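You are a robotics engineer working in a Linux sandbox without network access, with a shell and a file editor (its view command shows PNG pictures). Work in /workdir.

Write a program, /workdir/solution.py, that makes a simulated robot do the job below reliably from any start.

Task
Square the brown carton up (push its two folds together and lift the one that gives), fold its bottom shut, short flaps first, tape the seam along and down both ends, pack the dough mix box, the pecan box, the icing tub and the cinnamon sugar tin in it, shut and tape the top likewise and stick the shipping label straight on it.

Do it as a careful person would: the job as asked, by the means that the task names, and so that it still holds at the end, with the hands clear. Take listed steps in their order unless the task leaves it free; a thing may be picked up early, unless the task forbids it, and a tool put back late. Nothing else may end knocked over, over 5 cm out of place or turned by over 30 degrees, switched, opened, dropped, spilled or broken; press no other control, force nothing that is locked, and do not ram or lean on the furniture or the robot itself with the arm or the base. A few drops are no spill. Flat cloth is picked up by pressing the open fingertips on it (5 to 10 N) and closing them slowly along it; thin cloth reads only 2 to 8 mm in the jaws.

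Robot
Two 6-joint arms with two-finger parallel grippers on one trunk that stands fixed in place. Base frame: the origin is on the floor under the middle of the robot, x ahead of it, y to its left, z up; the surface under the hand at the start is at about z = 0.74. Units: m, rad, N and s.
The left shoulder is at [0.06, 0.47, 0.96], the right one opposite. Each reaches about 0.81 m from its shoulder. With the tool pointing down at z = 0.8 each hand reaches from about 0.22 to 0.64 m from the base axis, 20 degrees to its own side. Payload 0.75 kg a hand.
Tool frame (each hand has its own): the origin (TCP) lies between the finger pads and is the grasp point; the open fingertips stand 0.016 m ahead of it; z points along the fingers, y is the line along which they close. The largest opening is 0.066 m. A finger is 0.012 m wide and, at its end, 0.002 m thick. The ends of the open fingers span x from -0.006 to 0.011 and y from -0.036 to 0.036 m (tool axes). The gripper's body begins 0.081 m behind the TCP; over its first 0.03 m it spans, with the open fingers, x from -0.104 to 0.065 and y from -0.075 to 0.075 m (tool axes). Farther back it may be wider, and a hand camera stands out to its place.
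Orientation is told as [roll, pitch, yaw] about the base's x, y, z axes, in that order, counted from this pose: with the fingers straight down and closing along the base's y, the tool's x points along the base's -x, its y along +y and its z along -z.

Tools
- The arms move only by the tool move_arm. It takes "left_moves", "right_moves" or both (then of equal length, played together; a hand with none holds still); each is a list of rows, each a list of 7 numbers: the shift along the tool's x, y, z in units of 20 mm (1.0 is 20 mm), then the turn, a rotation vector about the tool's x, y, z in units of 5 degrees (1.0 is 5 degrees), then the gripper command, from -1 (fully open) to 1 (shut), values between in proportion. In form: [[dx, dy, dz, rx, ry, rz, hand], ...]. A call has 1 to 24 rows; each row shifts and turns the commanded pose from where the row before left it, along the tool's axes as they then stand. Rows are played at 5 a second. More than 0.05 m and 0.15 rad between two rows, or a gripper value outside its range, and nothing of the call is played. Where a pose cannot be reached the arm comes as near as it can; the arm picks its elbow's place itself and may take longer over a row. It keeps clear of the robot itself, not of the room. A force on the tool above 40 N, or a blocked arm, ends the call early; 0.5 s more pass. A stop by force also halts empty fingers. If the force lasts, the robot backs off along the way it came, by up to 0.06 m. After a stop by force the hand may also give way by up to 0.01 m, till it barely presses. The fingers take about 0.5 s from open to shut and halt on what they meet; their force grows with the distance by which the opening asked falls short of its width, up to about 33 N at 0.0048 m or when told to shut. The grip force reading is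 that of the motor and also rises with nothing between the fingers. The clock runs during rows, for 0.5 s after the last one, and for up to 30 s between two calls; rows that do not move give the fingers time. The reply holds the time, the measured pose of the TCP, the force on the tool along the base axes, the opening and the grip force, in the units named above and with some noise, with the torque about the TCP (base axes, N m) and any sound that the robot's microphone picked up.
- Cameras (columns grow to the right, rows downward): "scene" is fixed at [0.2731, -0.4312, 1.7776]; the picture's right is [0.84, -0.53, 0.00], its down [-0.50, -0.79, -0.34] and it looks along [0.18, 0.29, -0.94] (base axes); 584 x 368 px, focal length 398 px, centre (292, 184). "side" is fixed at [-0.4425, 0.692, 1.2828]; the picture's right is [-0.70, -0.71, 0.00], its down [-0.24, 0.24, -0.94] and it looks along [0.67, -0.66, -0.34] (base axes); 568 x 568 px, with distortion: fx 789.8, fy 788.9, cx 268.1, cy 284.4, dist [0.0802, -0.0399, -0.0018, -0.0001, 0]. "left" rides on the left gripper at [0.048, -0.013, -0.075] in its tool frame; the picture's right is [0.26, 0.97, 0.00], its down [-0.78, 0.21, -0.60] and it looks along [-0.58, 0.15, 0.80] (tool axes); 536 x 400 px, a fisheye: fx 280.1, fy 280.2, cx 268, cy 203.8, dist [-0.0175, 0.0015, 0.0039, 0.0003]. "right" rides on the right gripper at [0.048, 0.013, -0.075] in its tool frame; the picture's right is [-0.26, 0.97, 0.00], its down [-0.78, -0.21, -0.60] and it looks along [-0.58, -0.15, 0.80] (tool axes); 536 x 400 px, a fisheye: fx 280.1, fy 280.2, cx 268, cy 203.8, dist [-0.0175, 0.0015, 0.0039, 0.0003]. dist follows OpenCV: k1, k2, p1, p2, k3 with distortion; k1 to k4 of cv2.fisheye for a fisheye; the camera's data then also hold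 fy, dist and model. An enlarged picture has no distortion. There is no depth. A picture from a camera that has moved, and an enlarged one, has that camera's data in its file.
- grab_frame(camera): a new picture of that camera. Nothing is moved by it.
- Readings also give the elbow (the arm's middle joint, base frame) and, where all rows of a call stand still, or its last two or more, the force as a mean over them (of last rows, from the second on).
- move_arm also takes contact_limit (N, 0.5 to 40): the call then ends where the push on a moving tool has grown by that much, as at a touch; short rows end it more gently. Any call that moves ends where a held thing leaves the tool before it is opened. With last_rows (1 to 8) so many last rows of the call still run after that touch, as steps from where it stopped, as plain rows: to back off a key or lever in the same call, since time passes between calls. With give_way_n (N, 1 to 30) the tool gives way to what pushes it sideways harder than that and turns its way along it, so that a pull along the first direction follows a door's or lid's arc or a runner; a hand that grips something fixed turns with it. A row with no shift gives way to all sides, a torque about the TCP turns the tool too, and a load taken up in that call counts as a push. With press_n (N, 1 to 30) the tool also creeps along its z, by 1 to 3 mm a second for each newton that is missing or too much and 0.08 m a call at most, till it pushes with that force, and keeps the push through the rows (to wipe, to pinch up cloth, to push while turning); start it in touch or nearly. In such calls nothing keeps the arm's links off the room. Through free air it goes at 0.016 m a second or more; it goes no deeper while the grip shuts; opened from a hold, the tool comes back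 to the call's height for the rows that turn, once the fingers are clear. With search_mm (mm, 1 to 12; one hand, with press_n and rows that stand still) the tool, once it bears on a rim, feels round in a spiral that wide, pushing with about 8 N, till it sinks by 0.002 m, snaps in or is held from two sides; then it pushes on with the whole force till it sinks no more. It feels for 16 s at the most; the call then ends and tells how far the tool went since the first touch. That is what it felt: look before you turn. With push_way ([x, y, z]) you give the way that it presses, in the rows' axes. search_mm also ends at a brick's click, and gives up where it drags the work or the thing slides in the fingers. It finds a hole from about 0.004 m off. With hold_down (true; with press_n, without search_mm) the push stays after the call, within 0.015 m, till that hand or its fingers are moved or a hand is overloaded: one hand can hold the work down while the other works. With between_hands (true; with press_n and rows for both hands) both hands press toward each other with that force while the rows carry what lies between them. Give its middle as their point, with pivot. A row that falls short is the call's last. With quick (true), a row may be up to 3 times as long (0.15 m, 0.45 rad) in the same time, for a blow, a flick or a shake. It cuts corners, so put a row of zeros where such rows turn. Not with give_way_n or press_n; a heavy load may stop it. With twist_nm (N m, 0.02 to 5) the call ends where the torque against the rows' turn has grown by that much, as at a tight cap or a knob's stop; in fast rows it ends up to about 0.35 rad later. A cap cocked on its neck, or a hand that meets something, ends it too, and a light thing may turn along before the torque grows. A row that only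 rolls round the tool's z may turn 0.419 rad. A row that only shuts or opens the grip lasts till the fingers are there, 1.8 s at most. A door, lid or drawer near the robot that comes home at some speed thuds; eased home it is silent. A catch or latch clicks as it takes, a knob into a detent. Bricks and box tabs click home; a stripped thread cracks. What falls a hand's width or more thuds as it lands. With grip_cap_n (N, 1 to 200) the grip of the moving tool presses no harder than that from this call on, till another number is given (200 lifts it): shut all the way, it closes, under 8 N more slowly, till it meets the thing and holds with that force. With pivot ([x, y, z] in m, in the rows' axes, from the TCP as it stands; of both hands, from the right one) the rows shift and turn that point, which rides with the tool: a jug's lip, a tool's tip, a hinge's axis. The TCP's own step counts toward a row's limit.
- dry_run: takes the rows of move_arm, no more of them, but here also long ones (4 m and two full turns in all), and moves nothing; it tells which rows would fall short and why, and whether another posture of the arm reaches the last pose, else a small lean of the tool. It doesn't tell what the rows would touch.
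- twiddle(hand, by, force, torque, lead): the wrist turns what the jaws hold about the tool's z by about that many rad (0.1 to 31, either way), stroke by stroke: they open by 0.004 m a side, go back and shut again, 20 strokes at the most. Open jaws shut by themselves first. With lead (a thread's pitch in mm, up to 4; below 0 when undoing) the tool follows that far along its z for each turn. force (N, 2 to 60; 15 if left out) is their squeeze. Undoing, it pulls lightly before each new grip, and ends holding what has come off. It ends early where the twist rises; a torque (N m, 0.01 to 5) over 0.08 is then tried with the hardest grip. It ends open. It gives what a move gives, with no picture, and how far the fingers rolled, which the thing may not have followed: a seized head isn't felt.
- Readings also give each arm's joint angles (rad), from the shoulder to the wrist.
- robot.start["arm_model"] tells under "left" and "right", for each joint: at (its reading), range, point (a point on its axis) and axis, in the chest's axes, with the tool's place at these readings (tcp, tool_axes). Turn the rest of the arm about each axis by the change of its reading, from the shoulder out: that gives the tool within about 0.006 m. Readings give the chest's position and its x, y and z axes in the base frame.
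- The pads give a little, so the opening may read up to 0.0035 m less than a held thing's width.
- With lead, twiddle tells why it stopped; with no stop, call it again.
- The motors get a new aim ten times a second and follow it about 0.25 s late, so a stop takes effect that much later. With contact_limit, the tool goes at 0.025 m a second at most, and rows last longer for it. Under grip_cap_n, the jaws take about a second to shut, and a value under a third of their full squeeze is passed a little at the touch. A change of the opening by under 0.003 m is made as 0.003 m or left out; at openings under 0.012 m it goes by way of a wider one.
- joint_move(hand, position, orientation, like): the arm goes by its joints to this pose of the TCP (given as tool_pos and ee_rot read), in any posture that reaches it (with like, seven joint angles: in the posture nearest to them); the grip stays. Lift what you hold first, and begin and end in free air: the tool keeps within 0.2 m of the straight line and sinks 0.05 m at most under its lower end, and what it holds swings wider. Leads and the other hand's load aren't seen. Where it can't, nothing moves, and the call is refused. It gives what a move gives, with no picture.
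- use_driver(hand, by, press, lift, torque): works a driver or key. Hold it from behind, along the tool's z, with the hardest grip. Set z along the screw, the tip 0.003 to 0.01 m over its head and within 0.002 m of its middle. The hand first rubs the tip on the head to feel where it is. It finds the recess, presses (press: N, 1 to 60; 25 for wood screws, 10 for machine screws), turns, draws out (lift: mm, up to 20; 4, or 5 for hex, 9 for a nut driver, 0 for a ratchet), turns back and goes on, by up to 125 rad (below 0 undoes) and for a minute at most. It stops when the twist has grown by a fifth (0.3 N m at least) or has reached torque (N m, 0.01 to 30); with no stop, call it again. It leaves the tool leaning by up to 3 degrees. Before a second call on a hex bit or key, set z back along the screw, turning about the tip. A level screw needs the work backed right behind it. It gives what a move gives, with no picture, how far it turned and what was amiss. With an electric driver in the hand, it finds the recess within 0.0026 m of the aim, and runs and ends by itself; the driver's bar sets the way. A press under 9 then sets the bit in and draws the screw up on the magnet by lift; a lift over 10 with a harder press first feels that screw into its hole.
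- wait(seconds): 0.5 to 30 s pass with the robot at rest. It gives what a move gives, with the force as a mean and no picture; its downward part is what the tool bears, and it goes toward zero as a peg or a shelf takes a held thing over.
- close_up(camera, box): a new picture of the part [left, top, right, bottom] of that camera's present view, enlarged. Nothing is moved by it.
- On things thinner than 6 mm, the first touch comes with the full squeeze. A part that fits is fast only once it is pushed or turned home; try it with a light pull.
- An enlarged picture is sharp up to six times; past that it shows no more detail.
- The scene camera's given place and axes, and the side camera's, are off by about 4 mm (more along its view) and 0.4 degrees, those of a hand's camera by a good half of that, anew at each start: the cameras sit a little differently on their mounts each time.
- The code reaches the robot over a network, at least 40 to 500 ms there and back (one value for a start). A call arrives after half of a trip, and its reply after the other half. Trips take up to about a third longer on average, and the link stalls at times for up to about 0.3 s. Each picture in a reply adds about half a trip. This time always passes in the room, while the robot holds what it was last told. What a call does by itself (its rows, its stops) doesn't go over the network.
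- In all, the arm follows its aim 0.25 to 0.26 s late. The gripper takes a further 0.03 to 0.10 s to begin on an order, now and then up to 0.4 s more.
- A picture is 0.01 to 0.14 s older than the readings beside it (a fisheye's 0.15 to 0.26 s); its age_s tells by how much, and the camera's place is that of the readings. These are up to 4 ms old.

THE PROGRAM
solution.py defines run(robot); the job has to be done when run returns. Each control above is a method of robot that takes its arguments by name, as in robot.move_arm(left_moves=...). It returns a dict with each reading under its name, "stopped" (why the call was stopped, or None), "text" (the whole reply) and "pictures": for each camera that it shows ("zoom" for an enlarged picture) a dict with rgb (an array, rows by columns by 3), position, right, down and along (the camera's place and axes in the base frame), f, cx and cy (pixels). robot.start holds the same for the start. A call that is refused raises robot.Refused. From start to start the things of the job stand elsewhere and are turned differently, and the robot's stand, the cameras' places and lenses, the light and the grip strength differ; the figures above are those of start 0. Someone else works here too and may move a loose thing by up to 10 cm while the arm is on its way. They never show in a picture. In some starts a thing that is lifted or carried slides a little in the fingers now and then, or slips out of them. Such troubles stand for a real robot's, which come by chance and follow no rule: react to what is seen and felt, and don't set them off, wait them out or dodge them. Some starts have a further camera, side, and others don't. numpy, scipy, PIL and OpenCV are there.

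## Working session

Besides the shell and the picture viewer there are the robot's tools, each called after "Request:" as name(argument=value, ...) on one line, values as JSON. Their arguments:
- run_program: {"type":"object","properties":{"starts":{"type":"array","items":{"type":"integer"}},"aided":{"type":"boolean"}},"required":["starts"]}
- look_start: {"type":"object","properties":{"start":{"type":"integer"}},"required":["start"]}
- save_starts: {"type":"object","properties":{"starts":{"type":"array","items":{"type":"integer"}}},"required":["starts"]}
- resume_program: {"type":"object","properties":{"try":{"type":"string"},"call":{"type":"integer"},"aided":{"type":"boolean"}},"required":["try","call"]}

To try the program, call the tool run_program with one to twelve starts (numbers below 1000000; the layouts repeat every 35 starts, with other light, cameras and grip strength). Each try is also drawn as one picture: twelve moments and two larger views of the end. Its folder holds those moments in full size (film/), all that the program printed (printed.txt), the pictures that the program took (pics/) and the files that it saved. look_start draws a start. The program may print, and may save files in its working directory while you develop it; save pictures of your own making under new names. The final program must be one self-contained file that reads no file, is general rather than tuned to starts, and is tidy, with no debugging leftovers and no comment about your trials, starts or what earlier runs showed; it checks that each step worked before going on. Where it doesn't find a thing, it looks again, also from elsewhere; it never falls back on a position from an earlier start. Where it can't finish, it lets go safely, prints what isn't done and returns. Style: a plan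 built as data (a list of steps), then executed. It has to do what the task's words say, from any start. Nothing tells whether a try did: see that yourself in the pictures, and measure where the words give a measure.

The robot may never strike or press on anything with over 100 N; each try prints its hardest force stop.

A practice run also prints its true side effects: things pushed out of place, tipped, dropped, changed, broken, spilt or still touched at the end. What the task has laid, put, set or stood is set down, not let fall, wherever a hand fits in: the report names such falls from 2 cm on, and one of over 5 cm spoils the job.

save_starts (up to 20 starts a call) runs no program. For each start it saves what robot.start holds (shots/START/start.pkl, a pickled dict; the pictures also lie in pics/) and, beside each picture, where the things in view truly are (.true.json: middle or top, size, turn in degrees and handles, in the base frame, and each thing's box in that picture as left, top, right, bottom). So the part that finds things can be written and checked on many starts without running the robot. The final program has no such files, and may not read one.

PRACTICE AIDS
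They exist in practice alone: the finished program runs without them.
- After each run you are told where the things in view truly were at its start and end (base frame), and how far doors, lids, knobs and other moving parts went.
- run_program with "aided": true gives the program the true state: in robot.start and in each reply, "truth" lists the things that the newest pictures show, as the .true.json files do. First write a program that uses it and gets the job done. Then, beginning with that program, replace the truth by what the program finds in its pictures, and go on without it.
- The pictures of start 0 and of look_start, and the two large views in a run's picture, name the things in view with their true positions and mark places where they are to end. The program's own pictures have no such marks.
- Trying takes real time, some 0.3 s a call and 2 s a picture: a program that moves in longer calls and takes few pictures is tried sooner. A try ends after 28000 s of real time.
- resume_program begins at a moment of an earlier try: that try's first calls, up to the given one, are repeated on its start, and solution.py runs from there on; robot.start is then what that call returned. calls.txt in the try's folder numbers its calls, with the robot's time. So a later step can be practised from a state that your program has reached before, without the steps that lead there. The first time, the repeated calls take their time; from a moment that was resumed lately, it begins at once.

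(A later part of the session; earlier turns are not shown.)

```bash
cd /workdir; sed -n 268,480p src/f_steps.py
```

```text
            self.move(*(path[k] for path in paths), step=0.004 if k < 8 else 0.006, spin=1.5)
            if k in (6, 9): see('k%d %.4f' % (k, np.linalg.norm(tip(left) - tip(right)) - span), None)
            if flat and k == 6 and np.linalg.norm(tip(left) - tip(right)) > span - 0.004:
                self.move(*([pose.but(push=path[3].push) for pose in path[6:2:-1]] for path in paths), step=0.005)
                raise Unfinished('the fold does not give')
        self.box = self.box.slid((right.p - self.on_fold(self.box, self.across, UNFOLDING[-1, 0]).p) @ self.box.u * self.box.u)
        self.room['carton'] = Sleeve(self.box.c, self.box.facing, UNFOLDING[-1, 0]).walls()

    def overbend(self):
        """Bend the opened carton further and hold it there, so that it springs back to square."""
        left, right, u = self.left, self.right, self.box.u

        def pose(angle, down=0, force=0):
            return self.on_fold(self.box, self.across, angle, force=force, down=down)

        self.go(right, pose(UNFOLDING[-1, 0], 28, 2), step=0.004)
        self.go(left, left.goal.but(0.04 * u + 0.1 * UP, push=NO_PUSH), step=0.012)
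        self.park(left)
        self.go(right, [pose(angle, down, 2) for angle, down in ((112, 20), (120, 14), (128, 10), (135, 10))], step=0.005)
        self.arms.wait(10 + 5 * min(self.attempt, 2))
        see('held', None)
        self.go(right, [pose(angle, 4) for angle in (125, 112, 100)] + [pose(90)], step=0.008)
        self.go(right, [pose(90).but(0.025 * UP - 0.01 * u), pose(90).but(0.07 * UP - 0.02 * u)], step=0.008)
        if not 84 < self.look().angle < 100:
            raise Unfinished('the carton is not square')

    def stand_up(self):
        """Take the lying carton by its uppermost near flap, and stand it on its far end at its place."""
        arms, hand = self.arms, self.right
        if isinstance(self.look(), Carton):
            return
        goal = Carton((*self.place, TABLE + WALL + self.box.beyond), FACING)

        def path(skew, side, aside, first, last):
            def pose(point, pitch, swung, grip):
                R = turn(UP, swung) @ turn(u, pitch) @ frame(turn(UP, skew) @ v, y=-side * UP)
                return holding(point, R, grip)

            sleeve = self.box
            u, v, (along, up) = sleeve.u, sleeve.v, folds(sleeve.angle)[2:].mean(0)
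            edge, end = sleeve.at(along + aside, up + 0.004, -0.098), goal.at(aside, HALF_WIDE, FLAP / 2)
            poses = [pose(edge - 0.06 * v + 0.09 * UP, first, 0, OPEN), pose(edge - 0.055 * v + 0.02 * UP, first, 0, OPEN),
                     pose(edge, first, 0, OPEN), pose(edge + 0.004 * v + 0.02 * UP, first, 0, SHUT)]
            for part, back, height, tilt, pitch, swung in ((0.15, 0, 0.235, 0.3, 42, 0), (0.3, 0, 0.26, 0.6, 60, 0),
                                                           (0.45, 0, 0.265, 0.8, 80, 0.1), (0.8, 0.07, 0.235, 1, last + 6, 0.7)):
                point = vec(*(edge + (end - edge) * part)[:2], TABLE + height + tilt * sleeve.beyond) - back * goal.v
                poses.append(pose(point, pitch, swung * (FACING - sleeve.facing), SHUT))
            foot = vec(*goal.at(aside, -HALF_WIDE)[:2], TABLE)
            poses += [pose(foot + turn(goal.u, -tilt) @ (end - foot) + up * UP, last + 0.3 * tilt, FACING - sleeve.facing, SHUT)
                      for tilt, up in ((20, 0.012), (14, 0.002), (7, 0.002), (0, 0.008))]
            clear = poses[-1].but(0.048 * UP, grip=OPEN)
            return poses + [clear, clear.but(0.03 * UP - 0.05 * goal.v)]

        options = choices((15, 25, 5, -10, 35), (1, -1), (-0.01, -0.04, 0.03), (25, 35), (91, 87, 83, 79))
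        way, = self.approach(lambda: [arms.choose(hand, path, options, ignore=('carton',))])
        self.expected = [goal]
        self.park(self.left)
        arms.settle(hand, within=0.003)
        self.go(hand, way.poses[1:3], step=0.015)
        self.go(hand, way.poses[3], step=0.005)
        arms.grip(hand, SHUT)
        see('pinch', None)
        self.go(hand, way.poses[4:-2], step=0.012, spin=4)
        see('carried')
        arms.feel(hand, -UP, 0.025)
        see('down', None)
        arms.grip(hand, OPEN)
        self.go(hand, way.poses[-2:], step=0.015)
        self.look_for(goal)

    def look_for(self, goal):
        """Check that the carton has been stood up or laid down as meant."""
        self.expected = [self.box]
        self.model(goal)
        if type(self.look()) is not type(goal):
            raise Unfinished('the carton has not turned over')

    def clamping(self, track, squeeze, options):
        """Ways for two fingertips that take the carton by its end walls, and lead it through places and axes."""
        def fingertip(end):
            def path(lean, away, roll):
                toward = turn(UP, away) @ vec(0, end, 0)
                R = frame(leaning(toward, lean), x=-UP) @ turn(UP, -end * roll)

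                def pose(middle, axes, out, push=0):
                    u = end * axes[:, 1]
                    return holding(middle + (HALF_LONG + out) * u, axes @ R, SHUT, -push * u)

                return ([pose(*track[0], 0.05).but(0.04 * UP), pose(*track[0], 0.025), pose(*track[0], 0)]
                        + [pose(*stop, 0, squeeze) for stop in track]
                        + [pose(*track[-1], 0.02), pose(*track[-1], 0.05).but(0.04 * UP)])
            return path

        return [self.arms.choose(hand, fingertip(hand.side), options, ignore=('carton', 'flaps')) for hand in self.arms.hands]

    def clamp(self, plan, goal):
        ways = self.approach(plan)
        self.expected = [goal()]
        self.move(*(way.poses[1] for way in ways))
        self.arms.settle(*self.arms.hands)
        self.move(*(way.poses[2:4] for way in ways), step=0.008)
        see('touch', None)
        self.move(*(way.poses[3:-2] for way in ways), step=0.006, spin=3)
        see('led', None)
        self.move(*(way.poses[-2:] for way in ways), step=0.008)
        self.look_for(goal())

    def sliding(self, box, goal, leans):
        track = [(box.c + (goal.c - box.c) * t - 0.025 * UP, turn(UP, box.facing + (goal.facing - box.facing) * t))
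                 for t in np.linspace(0, 1, 5)]
        return self.clamping(track, 5, [option for option in choices(leans, (0, -20, 20, -40, -55), (0, 180))
                                        if np.sin(option[1] * DEG) * np.cos(option[2] * DEG) > 0.4])

    def tipping(self, box):
        lever = vec(-HALF_WIDE - 0.048, 0, WALL + FLAP - 0.03)

        def stop(angle):
            R = turn(vec(0, 1, 0), angle)
            ahead = max(0, ((R - turn(vec(0, 1, 0), 50)) @ lever)[0])
            middle = box.at(0, -0.048 + ahead, TABLE - box.c[2] + (R @ lever)[2] + 0.003 * (angle > 0))
            return middle, box.R @ turn(vec(0, 1, 0), min(angle, 48))

        return self.clamping([stop(angle) for angle in np.linspace(0, 90, 10)], 12,
                             [(0.01 * abs(away), 97, away, roll) for away in (0, -10, 10) for roll in range(-180, 180, 15)])

    def clearance(self, blocks):
        """How far some blocks keep from the feeder, the gun and the board."""
        corners = np.concatenate([block.corners() for block in blocks])
        points = ((corners[:, None] + corners) / 2).reshape(-1, 3)
        return min(block.distance(points).min() for name in (FEEDER.name, GUN.name, 'board') for block in self.room[name])

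    def swivel(self):
        """Slide and turn the carton to where both hands reach its ends with level fingers."""
        goals = [Carton(vec(*self.place, self.look().c[2]) + (0.01, aside, 0), 6, self.box.angles.values()) for aside in (0, -0.025, -0.05)]
        goal = max(goals, key=lambda goal: min(0.025, self.clearance(goal.walls() + goal.tipped().walls())))
        log('   goal', goal.c, self.clearance(goal.walls() + goal.tipped().walls()))
        self.clamp(lambda: self.sliding(self.box, goal, (40, 32, 50, 60)), lambda: goal)

    def straighten(self, slack):
        """Slide the open carton back to its place, if it has strayed farther than some slack."""
        box = self.look()
        goal = Carton((*self.place, box.c[2]), FACING, box.angles.values())
        strayed = max(np.linalg.norm(goal.c - box.c), 0.15 * DEG * abs(box.facing - FACING), slack + self.eyes.edge + 0.06 - box.c[0])
        if strayed > (slack, np.inf, slack / 2)[self.attempt % 3]:
            self.clamp(lambda: self.sliding(self.box, goal, (50, 56, 62)), lambda: goal)

    def tip_over(self):
        """Lay the carton on its far wall, with its open top toward the robot."""
        if isinstance(self.look(), Carton):
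            self.clamp(lambda: self.tipping(self.box), lambda: self.box.tipped())

    def fold_short(self):
        """Fold both short flaps in, and wedge the right hand's fingers between their edges to keep them down."""
        arms, left, right, angles = self.arms, self.left, self.right, np.linspace(0, 97, 9)

        def two_tips(lean):
            box = self.box
            R = frame(leaning(box.u, lean), x=box.u)
            ready = holding(box.on(LEFT, min(0, box.angles[LEFT]), 0.066, 0.03), R, OPEN)
            poses = [holding(box.on(LEFT, a, 0.066), R, OPEN) for a in angles]
            return [ready.but(0.03 * UP + 0.01 * box.u), ready] + poses + [poses[-1].but(0.09 * box.u + 0.05 * UP)]

        def one_pad(lean, tilt):
            box = self.box
            R = frame(turn(box.u, -tilt) @ leaning(-box.u, lean), x=-box.v)
            pad = TIP + vec(0, 0.033 * np.sign(-box.u @ R[:, 1]), 0)
            ready = holding(box.on(RIGHT, min(0, box.angles[RIGHT]), 0.07, 0.02), R, OPEN, offset=pad)
            poses = [holding(box.on(RIGHT, a, 0.07), R, OPEN, offset=pad) for a in angles]
            wedge = holding(box.at(0.006, -0.005, -0.025), R, OPEN)
            return [ready.but(0.045 * UP), ready] + poses + [wedge.but(0.012 * UP), wedge, wedge.but(-0.14 * R[:, 2])]

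        def plan():
            rules = dict(ignore=('flaps',), touch=('carton',))
            return (arms.choose(right, one_pad, choices((8, 14), (12, 18, 6, 24)), **rules),
                    arms.choose(left, two_tips, choices((58, 52, 65, 72)), **rules))

        wedger, pusher = self.approach(plan)
        self.move(pusher.poses[1], wedger.poses[1], step=0.015)
        arms.settle(left, right, within=0.003)
        self.move(pusher.poses[2:11], wedger.poses[2:11], step=0.01)
        see('shorts')
        self.go(right, wedger.poses[11:13], step=0.005)
        self.go(left, pusher.poses[11], step=0.015)
        see('wedged')
        self.model(self.box, {LEFT: 95, RIGHT: 95})

    def fold_long(self):
        """Fold both long flaps over the short ones, and keep them shut with the left hand's two fingertips."""
        arms, left, right = self.arms, self.left, self.right
        box = self.model(self.look(left), {LEFT: 95, RIGHT: 95})
        u, v = box.u, box.v

        def pinch(lean, side):
            def pose(angle, back, grip):
                hinge, along, _ = box.flap(FAR, angle)
                z = -along * np.cos(lean * DEG) - u * np.sin(lean * DEG)
                return holding(hinge + 0.038 * along + 0.072 * u - back * z, frame(z, x=-side * u), grip)

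            now = box.angles[FAR]
            return ([pose(now, 0.09, jaw(0.05)), pose(now, 0, jaw(0.05))]
                    + [pose(a, 0, SHUT) for a in (*np.linspace(now, 64, 5)[1:], 52, 40)] + [pose(40, 0.09, jaw(0.03))])

        def finger(lean, away):
            def pose(angle, along=0.07, off=0.003):
                return holding(box.on(NEAR, angle, 0.062, off) + along * u, R, SHUT)

            toward, now = heading(box.facing + away), min(0, box.angles[NEAR])
            R = frame(leaning(toward, lean), x=toward)
            return ([pose(now, off=0.03).but(0.05 * UP), pose(now, off=0.03)] + [pose(a) for a in (now, 15, 30, 45, 60, 75, 88)]
                    + [pose(88, -0.04), pose(90, -0.04, 0.08)])

        rules = dict(ignore=('flaps',), touch=('carton',), gap=0.01)
        bender = arms.choose(left, pinch, choices((52, 58, 46, 64, 70), (1, -1)), **rules)
```

```bash
cd /workdir; sed -n 481,672p src/f_steps.py
```

```text
        closer = arms.choose(right, finger, choices((35, 28, 45), (210, 230, 190)), **rules)
        note('S3', bender, closer)
        arms.enter(bender)
        arms.settle(left, within=0.003)
        self.go(left, bender.poses[1], step=0.015)
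        arms.grip(left, SHUT)
        see('pinch')
        self.go(left, bender.poses[2:6], spin=4)
        see('bent')
        if left.width > 0.009:
            raise Unfinished('the far flap catches on a short one')
        arms.grip(right, SHUT)
        self.go(right, right.goal.but(-0.14 * right.goal.R[:, 2]), step=0.012)
        self.model(box, {FAR: 60})
        arms.enter(closer)
        self.go(right, closer.poses[1], step=0.015)
        self.move([bender.poses[k].but(push=-force * v) for k, force in zip((5, 5, 5, 5, 6, 7, 7), (0, 3, 4, 3, 1.5, 0, 0))],
                  closer.poses[2:9], step=0.01, spin=4)
        see('near')
        self.go(right, closer.poses[9], step=0.015)
        self.go(right, closer.poses[9].but(-0.006 * UP, push=-12 * UP), step=0.005)
        arms.grip(left, jaw(0.03))
        self.go(left, bender.poses[8], step=0.015)
        self.model(box, {NEAR: 90, FAR: 35})
        see('released')
        self.hold_shut(0.035)
        self.go(right, [closer.poses[9], closer.poses[10]], step=0.015)
        self.holding_shut = True
        see('held')

    def hold_shut(self, aside):
        """Press both long flaps down with the left hand's two fingertips, coming from the side of one that stands up."""
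        box, left = self.box, self.left

        def straddle(lean, along):
            R = frame(leaning(box.u, lean), x=box.u)
            return [holding(box.at(along, part * aside, up), R, OPEN)
                    for part, up in ((1, 0.095), (0.9, 0.055), (0.35, 0.038), (0, 0.02), (0, 0.002))]

        way = self.arms.choose(left, straddle, choices((50, 56, 44), (0.045, 0.06)), ignore=('flaps',), touch=('carton',), gap=0.01)
        self.arms.enter(way)
        self.go(left, way.poses[1:], step=0.01)
        self.go(left, way.poses[-1].but(-0.008 * UP, push=-14 * UP), step=0.005)
        self.model(box, dict.fromkeys(SIDES, 90))

    def splay(self):
        """Bend both long flaps outward: the right hand pinches the near one, and the left pushes the far one against it."""
        arms, left, right, angles = self.arms, self.left, self.right, (-12, -24, -36, -46, -54, -40, -25)

        def one_tip(lean, away, side):
            def pose(angle, off=-0.004, force=0):
                return holding(box.on(FAR, angle, 0.064, off) + 0.04 * box.u, R, SHUT, force * box.flap(FAR, angle)[2])

            box = self.box
            toward = heading(box.facing + 90 + away)
            R = frame(leaning(toward, lean), x=side * toward)
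            return ([pose(0, -0.035).but(0.06 * UP), pose(0, -0.035), pose(0, -0.012)]
                    + [pose(a, force=min(7, -0.3 * a) * (k < 5)) for k, a in enumerate(angles)] + [pose(-10).but(0.07 * UP)])

        def pinch(side, lean):
            def pose(angle, back, grip):
                hinge, along, _ = box.flap(NEAR, angle)
                z = -along * np.cos(lean * DEG) + box.u * np.sin(lean * DEG)
                return holding(hinge + 0.045 * along + 0.04 * box.u - back * z, frame(z, x=side * box.u), grip)

            box, now = self.box, self.box.angles[NEAR]
            return ([pose(now, 0.09, jaw(0.05)), pose(now, 0.05, jaw(0.05)), pose(now, 0, jaw(0.05))]
                    + [pose(min(a, now), 0, SHUT) for a in angles] + [pose(-25, 0.09, jaw(0.03))])

        def plan():
            rules = dict(touch=('carton', 'flaps'), gap=0.01)
            return arms.pair(arms.ways(left, one_tip, choices((45, 52, 60), (0, 15, 30), (1, -1)), **rules),
                             arms.ways(right, pinch, choices((1, -1), (10, 20, 0, 30)), **rules))

        ways = self.approach(plan)
        self.move(*(way.poses[1:3] for way in ways), step=0.012)
        arms.grip(right, SHUT)
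        see('in')
        self.move(*(way.poses[3:8] for way in ways), step=0.006, spin=3)
        see('wide')
        self.move(*(way.poses[8:10] for way in ways), step=0.01)
        arms.grip(right, jaw(0.03))
        self.move(*(way.poses[10] for way in ways), step=0.015)
        self.model(self.box, {FAR: -25, NEAR: -25})
        box = self.look()
        if max(box.angles[FAR], box.angles[NEAR]) > -12:
            raise Unfinished('the long flaps do not stay spread')

    def reach_for(self, hand, thing, plan):
        """Hover over a thing and look again, till it is still where it was seen last. Returns the way down to it."""
        if self.attempt:
            self.park(hand)
            self.eyes.again(thing, hand)
        way, moved = plan(*self.eyes.places[thing.name]), np.inf
        for _ in range(5):
            self.arms.enter(way)
            if moved < 0.012:
                self.arms.settle(hand, within=0.003)
                return way
            before = self.eyes.places[thing.name][0]
            foot, facing = self.eyes.again(thing, hand)
            way, moved = plan(foot, facing), np.linalg.norm(foot - before)
            if moved > 0.004: log('   MOVED', thing.name, foot - before)
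        raise Unfinished('the %s does not stay in its place' % thing.name)

    def check_grip(self, hand, thing, width):
        if not -0.008 < hand.width - width < 0.005:
            raise Unfinished('the %s is not in the %s hand' % (thing.name, hand.name))

    def pick(self, hand, good, leans):
        """Take one of the goods from where it stands."""
        arms, height = self.arms, good.size[2] - 0.02
        if hand.weight:
            return

        def grasp(lean):
            return frame(leaning(vec(1, 0, 0), lean), x=vec(1, 0, 0))

        def plan(foot, facing):
            def path(lean, yaw):
                down = holding(foot + height * UP, turn(UP, facing + yaw) @ grasp(lean), OPEN)
                return [down.but(-0.08 * down.R[:, 2]), down.but(-0.03 * down.R[:, 2]), down, down.but(0.09 * UP, grip=SHUT)]

            yaws = range(0, 360, 30 if good.round else 180)
            return arms.choose(hand, path, [(0.06 * k, lean, yaw) for k, lean in enumerate(leans) for yaw in yaws],
                               touch=(good.name,), ignore=('carton',) if isinstance(self.box, Sleeve) else (), gap=0.01)

        way = self.reach_for(hand, good, plan)
        self.go(hand, way.poses[1], step=0.012)
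        arms.settle(hand)
        self.go(hand, way.poses[2], step=0.008)
        arms.play({hand: [hand.goal.but(grip=SHUT)] * 7}, grip_cap_n=20)
        self.check_grip(hand, good, good.size[1])
        del self.room[good.name]
        R = grasp(way.option[0])
        self.held[hand] = good, R
        sole = TIP - height * UP @ R
        spots = [vec(x, 0, z) for x in np.linspace(-0.5, 0.5, 3) * (good.size[0] - good.size[1]) for z in (0.026, good.size[2] - 0.024)]
        hand.carry(np.array([(*(sole + spot @ R), good.size[1] / 2) for spot in spots]), good.weight, sole)
        self.go(hand, way.poses[3], step=0.012)
        self.check_grip(hand, good, good.size[1])

    def put(self, way, good):
        """Go down a way with one of the goods till it stands, let go, and go back up."""
        arms, hand = self.arms, way.hand
        arms.settle(hand, within=0.003)
        self.go(hand, way.poses[1:], step=0.01)
        self.check_grip(hand, good, good.size[1])
        if arms.feel(hand, -UP, 0.04) is None:
            raise Unfinished('the %s finds nothing to stand on' % good.name)
        hand.carry()
        arms.grip(hand, jaw(good.size[1] + 0.012), grip_cap_n=200)
        self.go(hand, [pose.but(grip=hand.goal.grip) for pose in way.poses[-2::-1]], step=0.015)
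        arms.grip(hand, OPEN)

    def set_aside(self, hand):
        """Stand what a hand holds on its waiting place on the deck."""
        good, grasp = self.held[hand]

        def path(yaw):
            down = holding(good.waiting + 0.012 * UP, turn(UP, yaw) @ grasp, SHUT, offset=hand.point)
            return [down.but(0.09 * UP), down.but(0.04 * UP), down]

        options = [(2 * np.sin((yaw - WAITING_HEADING) * DEG) ** 2 * (not good.round), yaw) for yaw in range(0, 360, 30)]
        way = self.arms.choose(hand, path, options, touch=('stand',), width=good.size[1])
        self.arms.enter(way)
        self.put(way, good)
        self.eyes.note(good, good.waiting, way.option[0])

    def relay(self, good):
        """Bring one of the goods out of the carton's way, and within the right hand's reach."""
        if self.eyes.places[good.name][0][2] != DECK:
            self.pick(self.left, good, (15, -15, 25, -25, 35, -35, 45, -45))
            self.set_aside(self.left)

    def pack(self, good):
        """Set one of the goods into its quarter of the carton, tilted so that the hand keeps to the middle."""
        hand, (along, across) = self.right, good.berth
        if self.attempt and not hand.weight and self.eyes.packed(self.look(), good):
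            return
        self.park(self.left)
        self.pick(hand, good, (-12,))
        grasp = self.held[hand][1]

        def path(tilt):
            def pose(part, height):
                R = turn(box.u, -np.sign(across) * tilt * part) @ turn(UP, box.facing + 90 * np.sign(along)) @ grasp
                return holding(box.at(along * (0.6 + 0.4 * part), across * part, height - WALL), R, SHUT, offset=hand.point)

            box = self.box
            return [pose(0.3, WALL + FLAP + 0.03), pose(0.5, 0.14), pose(1, 0.09), pose(1, 0.026)]
```

```bash
cd /workdir; cat src/e3_eyes.py src/g_plan.py src/h_run.py
```

```text
BOARD, DECK = TABLE + 0.005, 0.833
LENS, GAZE = vec(0.048, 0, -0.075), vec(-0.27, 0, 0.96)
SURVEY_SPOTS = (0.43, -0.3), (0.43, 0.12), (0.75, -0.1)


class Thing:
    """A rigid thing: its size, where it may be, the blocks that fill it, and the colours and blocks that it is known by."""

    def __init__(self, name, size, colours, grounds, blocks=None, shown=None, signs=(), headings=(-30, 0, 30), limits=(0.3, 0.42)):
        self.name, self.size, self.colours, self.grounds = name, vec(*size), colours, grounds
        self.signs, self.headings, (self.least, self.most) = signs, headings, limits
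        self.round = size[0] == size[1]
        self.blocks = blocks or [Block(size[2] / 2 * UP, size, drum=self.round)]
        self.shown = shown or self.blocks


class Good(Thing):
    """A thing to be packed, with its weight, its waiting place on the robot's deck and its berth in the carton."""

    def __init__(self, name, size, colour, weight, waiting, berth, shown=None):
        grounds = (BOARD, ((0.2, 0.6), (-0.1, 0.48))), (DECK, ((-0.12, 0.17), (-0.2, 0.2)))
        super().__init__(name, size, (colour,), grounds, shown=shown, headings=(0,) if size[0] == size[1] else (-60, 0, 60))
        self.weight, self.waiting, self.berth = weight, vec(*waiting, DECK), berth


GOODS = (Good('dough mix box', (0.11, 0.052, 0.068), 'yellow', 2, (0.09, -0.06), (-0.045, -0.037)),
         Good('pecan box', (0.09, 0.046, 0.052), 'green', 1, (-0.04, 0.06), (0.05, 0.04)),
         Good('icing tub', (0.054, 0.054, 0.058), 'blue', 1, (0.09, 0.06), (0.058, -0.037),
              [Block(0.054 * UP, (0.055, 0.055, 0.008), drum=True)]),
         Good('cinnamon sugar tin', (0.046, 0.046, 0.07), 'red', 1, (-0.04, -0.06), (-0.055, 0.04)))
FLAT = Thing('carton', (0.281, 0.41, 0.012), ('card',), [(TABLE, ((0.25, 0.65), (-0.5, 0.05)))],
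             [Block(0.006 * UP, (0.281, 0.402, 0.011)), Block(0.006 * UP, (WALL, 0.411, 0.011))])
FEEDER = Thing('label feeder', (0.118, 0.12, 0.075), ('black',), [(TABLE, ((0.42, 0.75), (-0.12, 0.35)))],
               [Block(0.0375 * UP, (0.118, 0.12, 0.075)), Block((-0.026, 0, 0.075), (0.114, 0.076, 0))], signs=(1, -1), limits=(0.5, 0.25))
GUN_BLOCKS = [Block((0.0365, 0.008, 0.029), (0.11, 0.11, 0.05), drum=True), Block((-0.087, -0.017, 0.029), (0.132, 0.02, 0.034)),
              Block((0.125, -0.04, 0.029), (0.07, 0.05, 0.058))]
GUN = Thing('tape gun', (0.31, 0.13, 0.058), ('orange', 'red'), [(TABLE, ((0.3, 0.7), (-0.85, -0.3))), (TABLE, ((0.2, 0.7), (-0.45, 0.15)))],
            GUN_BLOCKS, GUN_BLOCKS[:2], headings=range(-180, 180, 30), limits=(0.42, 0.42))


def around(point, radius):
    return [(value - radius, value + radius) for value in point[:2]]


def locate(thing, views, level, region, known=None):
    """The foot and the heading of a thing on a level, within x and y limits or where it was known to be; None if it isn't seen."""
    def tried(foot, headings):
        crops = [Crop(view, values, vec(*foot[:2], height), 0.8 * reach) for view, values in zip(views, evidences)]
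        steps = 0.08 * reach, 0.08 * reach, 10 * (not thing.round)
        return fit(crops, laid(thing.shown, level), [(*foot[:2], a) for a in headings], steps, thing.signs)

    height, reach = level + 0.8 * thing.size[2], np.linalg.norm(thing.size)
    evidences = [evidence(view, thing.colours) for view in views]
    fits = [tried(spot(views, thing.colours, height, 0.58 * thing.size[:2].min(), 0.032 * (-1 in thing.signs), region), thing.headings)]
    if known and known[0][2] == level:
        fits.append(tried(known[0], known[1:]))
    x, seen, gainsaid, _ = max(fits, key=lambda result: result[1] - 2 * result[2])
    if seen < 0.6 or gainsaid > 0.25: log('  ', thing.name, x, '%.2f %.2f' % (seen, gainsaid))
    return (vec(*x[:2], level), x[2]) if seen > thing.least and gainsaid < thing.most else None


def reading_direction(view, middle, guess):
    """The heading, near a guess, that runs square to the printed lines of a white sheet round a point."""
    grid = np.stack(np.meshgrid(*[np.arange(-0.06, 0.06, 0.0004)] * 2, 0), -1)[:, :, 0]
    uv = view.project(middle + grid).astype(np.float32)
    grey = cv2.remap(view.rgb[..., 1], uv, None, cv2.INTER_CUBIC)
    paper = cv2.morphologyEx(cv2.remap(view.masks['pale'].astype(np.uint8), uv, None, cv2.INTER_NEAREST), cv2.MORPH_CLOSE, np.ones((13, 13)))
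    ink = cv2.morphologyEx(grey, cv2.MORPH_BLACKHAT, np.ones((13, 13))) * cv2.erode(paper, np.ones((5, 5)))

    def sharpness(facing):
        rows = cv2.warpAffine(ink.astype(np.float32), cv2.getRotationMatrix2D((150, 150), facing, 1), ink.shape).sum(0)
        return np.sum((rows[3:] - rows[:-3]) ** 2)

    return max(guess + np.arange(-25, 25, 0.25), key=sharpness)


def fit_sleeve(crops, prior):
    def sleeve(x, y, facing, angle):
        return Sleeve((x, y), facing, np.clip(angle, 1, 140), prior.beyond)

    guesses = [(*prior.at(along)[:2], prior.facing, angle) for along in (0, -0.06, 0.06) for angle in (90, 45, 5)]
    x, *shares = fit(crops, lambda *x: [wall.corners() for wall in sleeve(*x).walls()], guesses, (0.02, 0.02, 8, 10))
    return sleeve(*x), *shares


def fit_carton(crops, prior):
    def carton(x, y, facing, *angles):
        return Carton((x, y, prior.c[2]), facing, np.clip(angles, -90, 95))

    def shape(shear, *numbers):
        box = carton(*numbers)
        skew = np.eye(3) + np.tan(shear * DEG) * np.outer(box.v, box.u)
        return [(block.corners() - box.c) @ skew + box.c for block in box.walls() + box.flaps()]

    guesses = [(0, *prior.c[:2], prior.facing + turned, *prior.angles.values()) for turned in (0, -20, 20)]
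    guesses.append((0, *prior.c[:2], prior.facing, 30, 30, 30, 30))
    x, *shares = fit(crops, shape, guesses, (4, 0.02, 0.02, 8, 16, 16, 16, 16), pull=vec(8, 0, 0, 0, 8, 8, 8, 8))
    return carton(*x[1:]), *shares


class Eyes:
    """Finds the things of the job, and keeps the arms' picture of the room up to date."""

    def __init__(self, arms):
        self.arms, self.room, self.cameras = arms, arms.room, Cameras(arms)
        self.places, self.edge, self.views, self.labelled = {}, None, [], False

    def park(self, *hands):
        for hand in hands:
            self.arms.travel(hand, PARK)

    def survey(self):
        """Look at the table from several postures, learn how far hands and cameras are from their readings, and take stock."""
        arms, cameras = self.arms, self.cameras
        self.room['unknown'] = [Block((0.45, 0, 0.79), (0.7, 1.6, 0.12)), Block((0.8, 0, 0.95), (0.36, 1.6, 0.6))]
        self.park(*arms.hands)
        shots = [cameras.shoot('scene', vec(x, y, TABLE), 0.2) for x, y in SURVEY_SPOTS]
        for hand in arms.hands:
            for q in SURVEY:
                arms.travel(hand, q)
                shots.append(cameras.shoot(hand.name))
            self.park(hand)
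        shots.append(cameras.shoot('right'))
        self.shots = shots
        if not cameras.calibrate(shots):
            raise Unfinished('the pictures do not agree with each other')
        views = [cameras.develop(shot) for shot in shots]
        grid, pale = votes(views, ('pale', 'card'), TABLE, ((0.15, 0.45), (-0.6, 0.4)))
        self.edge = grid[0, 3 + np.argmax(pale.mean(0)[6:] - pale.mean(0)[:-6]), 0]
        self.furnish()
        for thing in (FLAT, GUN, FEEDER, *GOODS):
            self.find(thing, arms.right if thing in (FLAT, GUN) else arms.left, *thing.grounds, views=views)
        self.note_board()
        del self.room['unknown']

    def note_board(self):
        middle = np.mean([self.places[good.name][0] for good in GOODS], axis=0)
        self.room['board'] = [Block(-0.003 * UP, (0.21, 0.16, 0.005)).moved(middle, self.places[GOODS[0].name][1] - 3)]

    def furnish(self):
        """Put the table into the room, and keep the arms from its far part, where the leaflet stands."""
        self.room['table'] = [Block((self.edge + 0.5, 0, TABLE - 0.1), (1.02, 3, 0.2))]
        self.room['leaflet'] = [Block((self.edge + 0.62, 0, 0.85), (0.4, 1.6, 0.9), turn(vec(0, 1, 0), 20))]

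    def peek(self, hand, point, distance, sides):
        """A picture of a point by a hand's camera, from the first of some sides that the arm can look from."""
        def path(side, lean, more):
            R = frame(leaning(heading(side), lean), x=heading(side))
            return [holding(point, R, OPEN, offset=LENS + (distance + more) * GAZE)]

        self.arms.enter(self.arms.choose(hand, path, choices(sides, (35, 50, 20, 65), (0, 0.05, -0.05)), gap=0.04))
        return self.cameras.look(hand.name)

    def find(self, thing, hand, *grounds, views=None):
        """Locate a thing on the first of some grounds that shows it; where none does, a hand looks from elsewhere."""
        for side in (None, 180, 180 - 50 * hand.side, 180 + 50 * hand.side):
            for level, region in grounds:
                middle, radius = vec(*np.mean(region, axis=1), level), np.ptp(region, axis=1).max() / 2 + thing.size.max() / 2
                try:
                    near = self.cameras.look(hand.name) if side is None and not views else side and self.peek(
                        hand, middle, 0.32, (side, side + 25, side - 25, 90 * hand.side))
                except Unfinished:
                    continue
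                pictures = [near, self.cameras.look('scene', middle, radius)] if near else views
                found = locate(thing, pictures, level, region, self.places.get(thing.name))
                if found:
                    return self.note(thing, *found)
        raise Unfinished('the %s is not to be seen' % thing.name)

    def note(self, thing, foot, facing):
        self.places[thing.name] = foot, facing
        self.room[thing.name] = [block.moved(foot, facing) for block in thing.blocks]
        return foot, facing

    def again(self, thing, hand):
        """Locate a thing where it was last seen, or else anywhere that it may have got to."""
        foot = self.places[thing.name][0]
        return self.find(thing, hand, (foot[2], around(foot, 0.12)), *thing.grounds)

    def watch(self, point, radius, free):
        """Pictures of a point from above and by both hands; those that are free look from their own sides."""
        self.park(*free)
        views = self.views = [self.cameras.look('scene', point, radius)]
        for hand in self.arms.hands:
            if hand in free and not len(hand.load):
                with contextlib.suppress(Unfinished):
                    views.append(self.peek(hand, point, 0.46, hand.side * vec(130, 115, 145)))
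            elif np.linalg.norm(hand.p + hand.R @ LENS - point) > 0.24 and not len(hand.load):
                views.append(self.cameras.look(hand.name))
        crops = [Crop(view, evidence(view, ('card', 'orange')), point, 1.1 * radius) for view in views]
        for crop in crops:
            before_brown = (crop.ground[..., 0] < self.edge) | (crop.ground[..., 1] > 0.2)
            crop.values[before_brown & (crop.values > 0)] = 0
        return crops, views

    def carton(self, free, *priors):
        """The carton seen anew, lying or standing, as the one of some earlier states that suits the pictures best."""
        crops, views = self.watch(np.mean([prior.middle() for prior in priors], axis=0), max(prior.RADIUS for prior in priors), free)
        fits = [(fit_sleeve if isinstance(prior, Sleeve) else fit_carton)(crops, prior) for prior in priors]
        found, seen, gainsaid, missed = min(fits, key=lambda result: 2 * result[2] + result[3])
        for f in fits: keep(type(f[0]).__name__, views, np.r_[f[0].c[:2], f[0].facing, f[0].angle if isinstance(f[0], Sleeve) else list(f[0].angles.values())], *f[1:])
        if any(not hand.weight for hand in free) and (seen < 0.3 or gainsaid > (0.3 if self.labelled else 0.15) or missed > 0.36):
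            raise Unfinished('the carton is not to be seen as it should be')
        return found

    def packed(self, box, good):
        """Whether the last look at the open carton showed one of the goods in it."""
        opening = [box.c + (CUBE * (HALF_WIDE, HALF_LONG, 0)) @ box.R.T]
        crops = [Crop(view, view.masks[good.colours[0]].astype(np.float32), box.c, 0.18) for view in self.views]
        log('   packed', good.name, [crop.values[crop.cover(opening) > 0].mean() for crop in crops])
        return any(crop.values[crop.cover(opening) > 0].mean() > 0.012 for crop in crops)

    def taped(self, box):
        """Whether the last look at the carton showed tape all along its seam."""
        grid = np.array([[box.at(along, across, 0.004) for across in np.linspace(-0.01, 0.01, 9)] for along in np.linspace(-0.11, 0.11, 23)])
        orange = np.array([cv2.remap(view.masks['orange'].astype(np.float32), view.project(grid).astype(np.float32), None,
                                     cv2.INTER_LINEAR).mean(1) for view in self.views])
        log('   seam', *(''.join('%d' % (9 * v) for v in row) for row in orange))
        return np.mean(orange.max(0) > 0.5) > 0.9

    def label_on_feeder(self):
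        known = self.places[FEEDER.name]
        return bool(locate(FEEDER, [self.cameras.look('scene', known[0], 0.2)], TABLE, around(known[0], 0.12), known))

    def label(self, box, edge, droop):
        """The middle of the label's near end and its heading, as it lies on the carton or droops over it; None if it isn't there."""
        def shape(x, y, facing, droop):
            ahead, aside = heading(facing), 0.039 * heading(facing + 90)
            bends = np.cumsum([vec(x, y, edge[2])] + [0.0385 * leaning(-ahead, 90 - part * droop) for part in (0.75, 1, 1.1)], axis=0)
            return [np.array([a - aside, a + aside, b - aside, b + aside]) for a, b in zip(bends, bends[1:])]

        middle = np.concatenate(shape(*edge[:2], box.facing - 90, droop)).mean(0)
        view = self.cameras.look('scene', middle, 0.15)
        facing = reading_direction(view, middle, box.facing - 90)
        crop = Crop(view, view.masks['pale'].astype(np.float32) - (view.masks['card'] | view.masks['orange']), middle, 0.1)
        before_carton = crop.cover([box.c + (CUBE * (HALF_WIDE - 0.005, HALF_LONG - 0.005, WALL / 2) - WALL / 2 * UP) @ box.R.T])
        crop.values = np.minimum(crop.values, before_carton)
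        x, seen, gainsaid, _ = fit([crop], shape, [(*edge[:2], facing, droop)], (0.008, 0.008, 0, droop / 8), pull=vec(3e4, 3e4, 0, 20))
        keep('label', [view], x, seen, gainsaid)
        return (vec(*x[:2], edge[2]), facing) if seen > 0.2 and gainsaid < 0.15 else None


TAPING = (Job.look,), (Job.fetch_gun,), (Job.tape,), (Job.return_gun,), (Job.check_tape,)
PLAN = [('look round', (Job.survey,)),
        *(('set the %s aside' % good.name, (Job.relay, good)) for good in GOODS),
        ('square the carton', (Job.line_up,), (Job.unfold,), (Job.overbend,)),
        ('stand it bottom up', (Job.stand_up,)),
        ('fold the bottom', (Job.straighten, 0.03), (Job.fold_short,), (Job.fold_long,)),
        ('tape the bottom', *TAPING),
        ('turn the carton to face the robot', (Job.swivel,)),
        ('lay it on its side', (Job.tip_over,)),
        ('stand it top up', (Job.stand_up,)),
        ('open the top wide', (Job.straighten, 0.02), (Job.splay,)),
        *(('pack the %s' % good.name, (Job.pack, good)) for good in GOODS),
        ('fold the top', (Job.straighten, 0.02), (Job.fold_short,), (Job.fold_long,)),
        ('tape the top', *TAPING),
        ('stick the label on', (Job.fetch_label,), (Job.lay_label,)),
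        ('press the label down', (Job.smooth_label,)),
        ('take the hands away', (Job.let_go,))]


def run(robot):
    job = Job(robot)
    for k, (name, *steps) in enumerate(PLAN):
        mishap = job.carry_out(steps)
        if mishap:
            job.carry_out(PLAN[-1][1:])
            print('Could not %s: %s.' % (name, mishap))
            print('Not done: %s.' % '; '.join(stage[0] for stage in PLAN[k:-1] or PLAN[k:]))
            return
    print('The carton is packed, taped and labelled.')
```

```bash
cd /workdir; cat src/dev.py; cat tmp/b.sh tmp/final.sh
```

```text
np.set_printoptions(precision=4, suppress=True, linewidth=200)
LOG=open('log.txt','a'); J=None; CAM='side'
def bearing(v): return np.arctan2(v[1],v[0])/DEG
def log(*a): print(*a,file=LOG,flush=True)
def truth(r,name):
    for t in r.get('truth',[]):
        if t['name']==name: return t
def brief(T):
    o=[]
    for t in T:
        n=t['name']
        if n=='brown carton': o.append('BOX%.0f,%.0f,%.0f/y%.0f/t%s'%(*np.array(t['centre'])*1000,t['yaw'],t['tilt']))
        elif 'now' in t and (abs(t['now'])>2.5 and 'back wall' not in n and 'right wall' not in n): o.append(''.join(w[0] if w!='back' else 'K' for w in n.split()[2:]).replace('f','F',1).replace('bF','b').replace('tF','t').replace('bf','b').replace('tf','t')+'%.0f'%t['now'])
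        elif n in [g.name for g in GOODS] and isinstance(J.box,Carton) and t['centre'][0]>0.2: o.append('%s%.0f,%.0f,%.0f/%s'%(n[:3],*((np.array(t['centre'])-J.box.c)@J.box.R*1000),t['tilt']))
        elif n=='shipping label' and (len(J.left.load) and not J.left.weight or abs(t['centre'][2]-0.815)>0.002): o.append('LAB%.0f,%.0f,%.0f/y%.0f/t%s'%(*np.array(t['centre'])*1000,t['yaw'],t['tilt']))
        elif n=='label feeder': o.append('FEED%.0f,%.0f/y%.0f'%(*np.array(t['centre'][:2])*1000,t['yaw']))
        elif "gun" in n and isinstance(J.box,Carton) and (t['tilt'] or len(J.right.load)): o.append('GUN%.0f,%.0f,%.0f/t%s'%(*((np.array(t['centre'])-J.box.c)@J.box.R*1000),t['tilt']))
    return ' '.join(sorted(o))
def short(o): return '('+','.join('' if isinstance(x,Hand) else short(x[-1:]) if isinstance(x,list) else short(x) if isinstance(x,tuple) else 'S%.0f,%.0f,%.0f'%(*(x.c-J.box.c)[:2]*1000,x.facing-J.box.facing) if isinstance(x,Sleeve) else '%g'%round(float(x),3) for x in o)+')'
def note(tag,*ways):
    log(tag,' | '.join('%s %s m%.2f'%(w.hand.name[0],short(w.option),w.merit) for w in ways))
def see(tag,cam='side',P=None,half=0.24):
    A=J.arms; T=[]
    if cam:
        if cam=='side' and not has_side(): cam='scene'
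        V=VIEWS.get(cam) or VIEWS.setdefault(cam,look(cam)); P=vec(0.4,-0.17,0.92) if P is None else P
        h=half*V.f[0]/np.linalg.norm(P-V.p); c=V.project(P); H,W=V.rgb.shape[:2]; h=min(h,H/2-1); c=np.clip(c,h,vec(W,H)-h)
        T=A.robot.close_up(camera=cam,box=[float(x) for x in (*(c-h),*(c+h))]).get('truth',[])
    else: T=A.reply.get('truth',[])
    s=f"{tag} #{CALLS[0]} "
    for h in A.hands:
        t=str(np.round((h.p-h.goal.p)*1000).astype(int))
        if h.side>0 and np.linalg.norm(h.p-PREV[0])<0.001: continue
        if h.side>0: PREV[0]=h.p
        if np.abs(h.q-PARK).max()>0.1: s+=f"|{h.name[0]} e{np.round((h.p-h.goal.p)*1000).astype(int)} F{np.round(A.reply[h.name+'_ft_force']).astype(int)} w{h.width*1000:.1f} "
    b=brief(T).split(); new=[x for x in b if x not in LAST]; LAST[:]=b or LAST
    log(s,A.heard.replace('heard: ','*'),' '.join(new)); A.heard=''
FEEL=[]; PREV=[0]; VIEWS={}; CALLS=[0]; LAST=[]
TRUE={}
class Counted:
    def __init__(s,r): s.r=r; s.start=r.start; s.Refused=r.Refused
    def __getattr__(s,n):
        def f(**k):
            try: r=getattr(s.r,n)(**k)
            except s.Refused as e:
                if n=='joint_move': log('  REFUSED',str(e)[:230],np.round(np.array(k['like'])[JOINTS]/DEG).astype(int),'from',np.round((J.left if k['hand']=='left' else J.right).q/DEG).astype(int))
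                raise
            CALLS[0]+=1
            TRUE.update({t['name']:dict(t,call=CALLS[0]) for t in r.get('truth',[])}); return r
        return f
import pickle,io,zlib,base64,traceback
def freeze(o):
    class P(pickle.Pickler):
        def persistent_id(s,x):
            if isinstance(x,Counted): return 'ROBOT'
            if isinstance(x,type) and globals().get(x.__name__) is x and x is not Rotation: return x.__name__
    f=io.BytesIO(); P(f).dump(o); return zlib.compress(f.getvalue(),3)
def thaw(b,robot=None):
    class U(pickle.Unpickler):
        def persistent_load(s,n): return robot if n=='ROBOT' else globals()[n]
    return U(io.BytesIO(zlib.decompress(b))).load()
def keep(tag,views,x,*rest):
    log('  ',tag,np.round(x,3),np.round(rest,2),'|',' '.join(w for w in brief([t for t in TRUE.values() if t['call']>CALLS[0]-25]).split() if w[:3] in ('BOX','LAB') or w[:2] in ('lw','Ft','Kt','Fb','Kb') and w[2:]!='90'))
    bare=[copy.copy(v) for v in views]
    for v in bare: v.masks=None
    open('view_%04d_%s.pk'%(CALLS[0],tag),'wb').write(freeze(dict(views=bare,x=x,true={n:t for n,t in TRUE.items() if t['call']>CALLS[0]-25},box=J.box)))
def checkpoint(k):
    E=J.eyes; shots=vars(E).pop('shots',None)
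    if shots: dump('cal',errors=E.cameras.errors,shots=shots); showcal(E)
    E.views=[]; E.cameras.scene.rgb=E.cameras.scene.rgb*0; r=J.arms.reply; J.arms.reply=None
    open('state_%02d.pk'%k,'wb').write(freeze((CALLS[0],J))); J.arms.reply=r
def begin(robot,state=None):
    global J
    if state: CALLS[0],J=thaw(base64.b64decode(state),Counted(robot)); J.arms.reply=robot.start; [vars(J).setdefault(k,v) for k,v in dict(held={},taped=False,gun_place=None).items()]; vars(J.arms).setdefault('refused',[]); vars(J.eyes).setdefault('labelled',False); J.room.setdefault('board',[Block((0.36,0.17,0.742),(0.16,0.16,0.005))]); J.room.setdefault('mast',[Block((-0.2, 0, 1.3), (0.11, 0.11, 1), drum=True)])
    else: J=Job(Counted(robot))
    return J
ATT=[4]
def failed(e):
    print(CALLS[0])
    tb=traceback.extract_tb(e.__traceback__)[1:]
    log('UNF #%d'%CALLS[0],str(e).replace('a move was stopped: stopped in ','')[:90],'@',' '.join('%s:%d'%(f.name,f.lineno) for f in tb)); see('failed')
def steps(first,last):
    for k in range(first,min(last+1,len(PLAN))):
        name,*actions=PLAN[k]; log('==',k,name,'#%d'%CALLS[0])
        if J.carry_out(actions): log('GAVE UP',name); ATTEMPTS>1 and J.carry_out(PLAN[-1][1:]); return
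        checkpoint(k+1)
def resync(robot,calls):
    J.arms.take(robot.start); CALLS[0]=calls
    for h in J.arms.hands: h.halted()
def why(A,hand,make,options,touch=(),ignore=(),width=0.0,gap=0.02):
    out=[]
    for o in options:
        P=make(*o[1:]); w=np.maximum(width,[0.033*(1-p.grip) for p in P])
        for fl in (0,1):
            q,room=hand.chain.inverse(np.array([p.p for p in P]),np.array([p.R for p in P]),fl)
            g=A.gaps(hand,q,w,touch,ignore); j=np.abs(np.diff(q,axis=0)).max(initial=0)
            names=[n for n in A.room if n not in ignore and A.gaps(hand,q,w,touch,[m for m in A.room if m!=n]).min()<0.003]
            sc=min((room.min()-0.07)/0.2,(np.abs(q[:,4]).min()-0.2)/0.2,g.min()/gap,(1-j)*3)
            out.append((sc,'%s fl%d room %.2f@%d q5 %.0f@%d jump %.2f gap %.0f@%d %s q%s'%(o[1:],fl,room.min(),room.argmin(),np.abs(q[:,4]).min()/DEG,np.abs(q[:,4]).argmin(),j,g.min()*1000,g.argmin(),names,np.round(q[room.argmin()]/DEG).astype(int))))
    for s in sorted(out,reverse=True)[:4]: log('   ',s[1])
_choose=Mover.choose
def choose(A,hand,make,options,**k):
    try: return _choose(A,hand,make,options,**k)
    except Unfinished: why(A,hand,make,options,**k); raise
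Mover.choose=choose
def look(c): return View(J.arms.robot.grab_frame(camera=c)['pictures'][c])
def has_side():
    if 'side' not in VIEWS:
        try: VIEWS['side']=look('side')
        except J.arms.robot.Refused: VIEWS['side']=None
    return VIEWS['side'] is not None
def gun_rel(tag):
    h=J.right; see(tag,P=h.p,half=0.2); r=J.arms.robot.grab_frame(camera='right'); g=truth(r,'red tape gun')
    if g: log('   gun',g['yaw'],g['tilt'],'in tool',np.round((np.array(g['centre'])-h.p)@h.R*1000),'slant',round(np.arccos(-h.R[2,2])/DEG),'w',h.width)
def tell(tag,cam=None,half=0.13):
    A=J.arms; h=J.right; B=J.box; P=h.p+h.R@h.point
    T=A.reply.get('truth',[])
    if cam:
        V=VIEWS.get(cam) or VIEWS.setdefault(cam,look(cam)); c=V.project(P+0.03*UP); k=half*V.f[0]/np.linalg.norm(P-V.p); H,W=V.rgb.shape[:2]; c=np.clip(c,k,vec(W,H)-k)
        T=A.robot.close_up(camera=cam,box=[float(x) for x in (*(c-k),*(c+k))]).get('truth',[])
    b=brief(T).split(); new=[x for x in b if x not in LAST]; LAST[:]=b or LAST
    log('%s #%d vuz%s lag%s w%.1f'%(tag,CALLS[0],np.round((P-B.c)@B.R*1000).astype(int),np.round(h.lag()@B.R*1000).astype(int),h.width*1000),A.heard.replace('heard: ','*'),' '.join(new)); A.heard=''

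import pickle
def dump(name,**k):
    def plain(o):
        if isinstance(o,View): return dict(vars(o),VIEW=1)
        if isinstance(o,(list,tuple)): return [plain(x) for x in o]
        if isinstance(o,dict): return {a:plain(b) for a,b in o.items()}
        return o
    pickle.dump(plain(k),open(name+'.pkl','wb'))
def showcal(E):
    log(' cal',*['%s %s'%(n[0],np.round(e[:6]/DEG,1)) for n,e in E.cameras.errors.items() if n!='scene'],'edge %.3f'%E.edge)
def unplain(o):
    if isinstance(o,dict) and 'VIEW' in o: V=View.__new__(View); vars(V).update(o); return V
    if isinstance(o,list): return [unplain(x) for x in o]
    if isinstance(o,dict): return {a:unplain(b) for a,b in o.items()}
    return o
FINE=[]
_play=Arms.play
def fine_play(A,paths,**o):
    if not any(a<=CALLS[0]<b for a,b,_ in FINE): return _play(A,paths,**o)
    n=FINE[0][2]
    for k in range(0,len(next(iter(paths.values()))),n):
        r=_play(A,{h:P[k:k+n] for h,P in paths.items()},**o); PREV[0]=0; see(' ',None); gives()
        if r: log(r[:90]); return r
Arms.play=fine_play
def walls():
    B=J.box; E=J.eyes; E.park(*J.arms.hands)
    for h in J.arms.hands:
        out=h.side*B.u; P=B.c+out*HALF_LONG-0.03*UP
        def path(side,lean,more):
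            R=frame(leaning(heading(side),lean),x=heading(side)); return [holding(P,R,OPEN,offset=LENS+(0.25+more)*GAZE)]
        b=bearing(out)
        try: J.arms.enter(J.arms.choose(h,path,choices((b,b-25,b+25,b-45,b+45),(70,55,40),(0,0.05,-0.05)),gap=0.03)); J.arms.robot.grab_frame(camera=h.name)
        except Unfinished as e: log('no view',h.name)
def gives():
    A=J.arms; s=''
    for h in A.hands:
        p,R=h.nominal.forward(h.q)[:2]; qa=h.nominal.nearest(h.aim_p,h.aim_R,h.q)[0]
        s+=' %s d%.0f r%.1f dq%s push%.0f'%(h.name[0],np.linalg.norm(h.aim_p-p)*1000,np.linalg.norm(rotvec(R.T@h.aim_R))/DEG,np.round((qa-h.q)/DEG,1),np.linalg.norm(h.goal.push))
    log(s)
def inhand(tag):
    h=J.right; r=J.arms.robot.grab_frame(camera='right'); g=truth(r,'red tape gun')
    if g: log(' inhand',tag,'#%d'%CALLS[0],np.round((np.array(g['centre'])-h.p)@h.R*1000),'g in tool',np.round(-UP@h.R,2),'w%.1f'%(h.width*1000),'y%.0f t%.0f'%(g['yaw'],g['tilt']))
def watch_gun():
    _j=Arms.jump; _p=Arms.play; n=[0]
    def j(A,h,q):
        r=_j(A,h,q)
        if h.side<0 and h.weight: inhand('jump')
        return r
    def p(A,paths,**o):
        r=_p(A,paths,**o); n[0]+=1
        if J.right in paths and J.right.weight and (n[0]%9==0 or J.right.p[2]>1.15 or 'grip_cap_n' in o): inhand('play')
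        return r
    Arms.jump=j; Arms.play=p
#!/bin/bash
# b.sh FIRST LAST [RUN] ['statements']  builds solution.py: plan steps FIRST..LAST, from RUN's checkpoint
cd /workdir
python3 - "$@" <<'P'
import os,sys,base64,glob,zlib,pickletools
first,last=int(sys.argv[1]),int(sys.argv[2]); run=sys.argv[3] if len(sys.argv)>3 else ''; extra=sys.argv[4] if len(sys.argv)>4 else 'pass'; st=None
if run:
    d=glob.glob('runs/%s*'%run)[0]; b=open(d+'/state_%02d.pk'%first,'rb').read(); st=base64.b64encode(b).decode()
    print('resume',d,'call',next(a for op,a,_ in pickletools.genops(zlib.decompress(b)) if op.name.startswith('BININT')))
open('src/z_try.py','w').write('def run(robot):\n    J=begin(robot,%r)\n    %s\n    steps(%d,%d)\n    %s\n'%(st,os.environ.get('PRE','pass'),first,last,extra))
P
cat src/[a-d]_*.py src/e*.py src/f*.py src/dev.py src/g_*.py src/z_try.py > solution.py; python3 -m py_compile solution.py
#!/bin/bash
# builds the final solution.py (no dev code)
cd /workdir
cat src/[a-d]_*.py src/e*.py src/f*.py src/g_plan.py src/h_run.py | grep -vE '^\s*(if .*: |for .*: )?(see|note|tell|log|keep|failed)\(' | grep -v 'self.shots = shots' > solution.py
python3 -m py_compile solution.py && python3 - <<'P'
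import ast,builtins,re
src=open('/workdir/solution.py').read(); t=ast.parse(src)
defined=set(dir(builtins))
for n in ast.walk(t):
    if isinstance(n,(ast.FunctionDef,ast.ClassDef)): defined.add(n.name)
    elif isinstance(n,ast.Name) and isinstance(n.ctx,ast.Store): defined.add(n.id)
    elif isinstance(n,ast.arg): defined.add(n.arg)
    elif isinstance(n,ast.alias): defined.add((n.asname or n.name).split('.')[0])
    elif isinstance(n,ast.ExceptHandler) and n.name: defined.add(n.name)
used={n.id for n in ast.walk(t) if isinstance(n,ast.Name) and isinstance(n.ctx,ast.Load)}
attrs={n.attr for n in ast.walk(t) if isinstance(n,ast.Attribute) and isinstance(n.ctx,ast.Load)}
print('undefined',used-defined)
print('unused',sorted({n.name for n in ast.walk(t) if isinstance(n,(ast.FunctionDef,ast.ClassDef))}-used-attrs), sorted({n.id for n in ast.walk(t) if isinstance(n,ast.Name) and isinstance(n.ctx,ast.Store)}-used))
print('unread attrs',sorted({n.attr for n in ast.walk(t) if isinstance(n,ast.Attribute) and isinstance(n.ctx,ast.Store)}-attrs))
print('imports unused',[a.asname or a.name for n in ast.walk(t) if isinstance(n,(ast.Import,ast.ImportFrom)) for a in n.names if (a.asname or a.name).split('.')[0] not in used])
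print(len(src.split('\n')),'lines; longest',max(map(len,src.split('\n'))))
P
```

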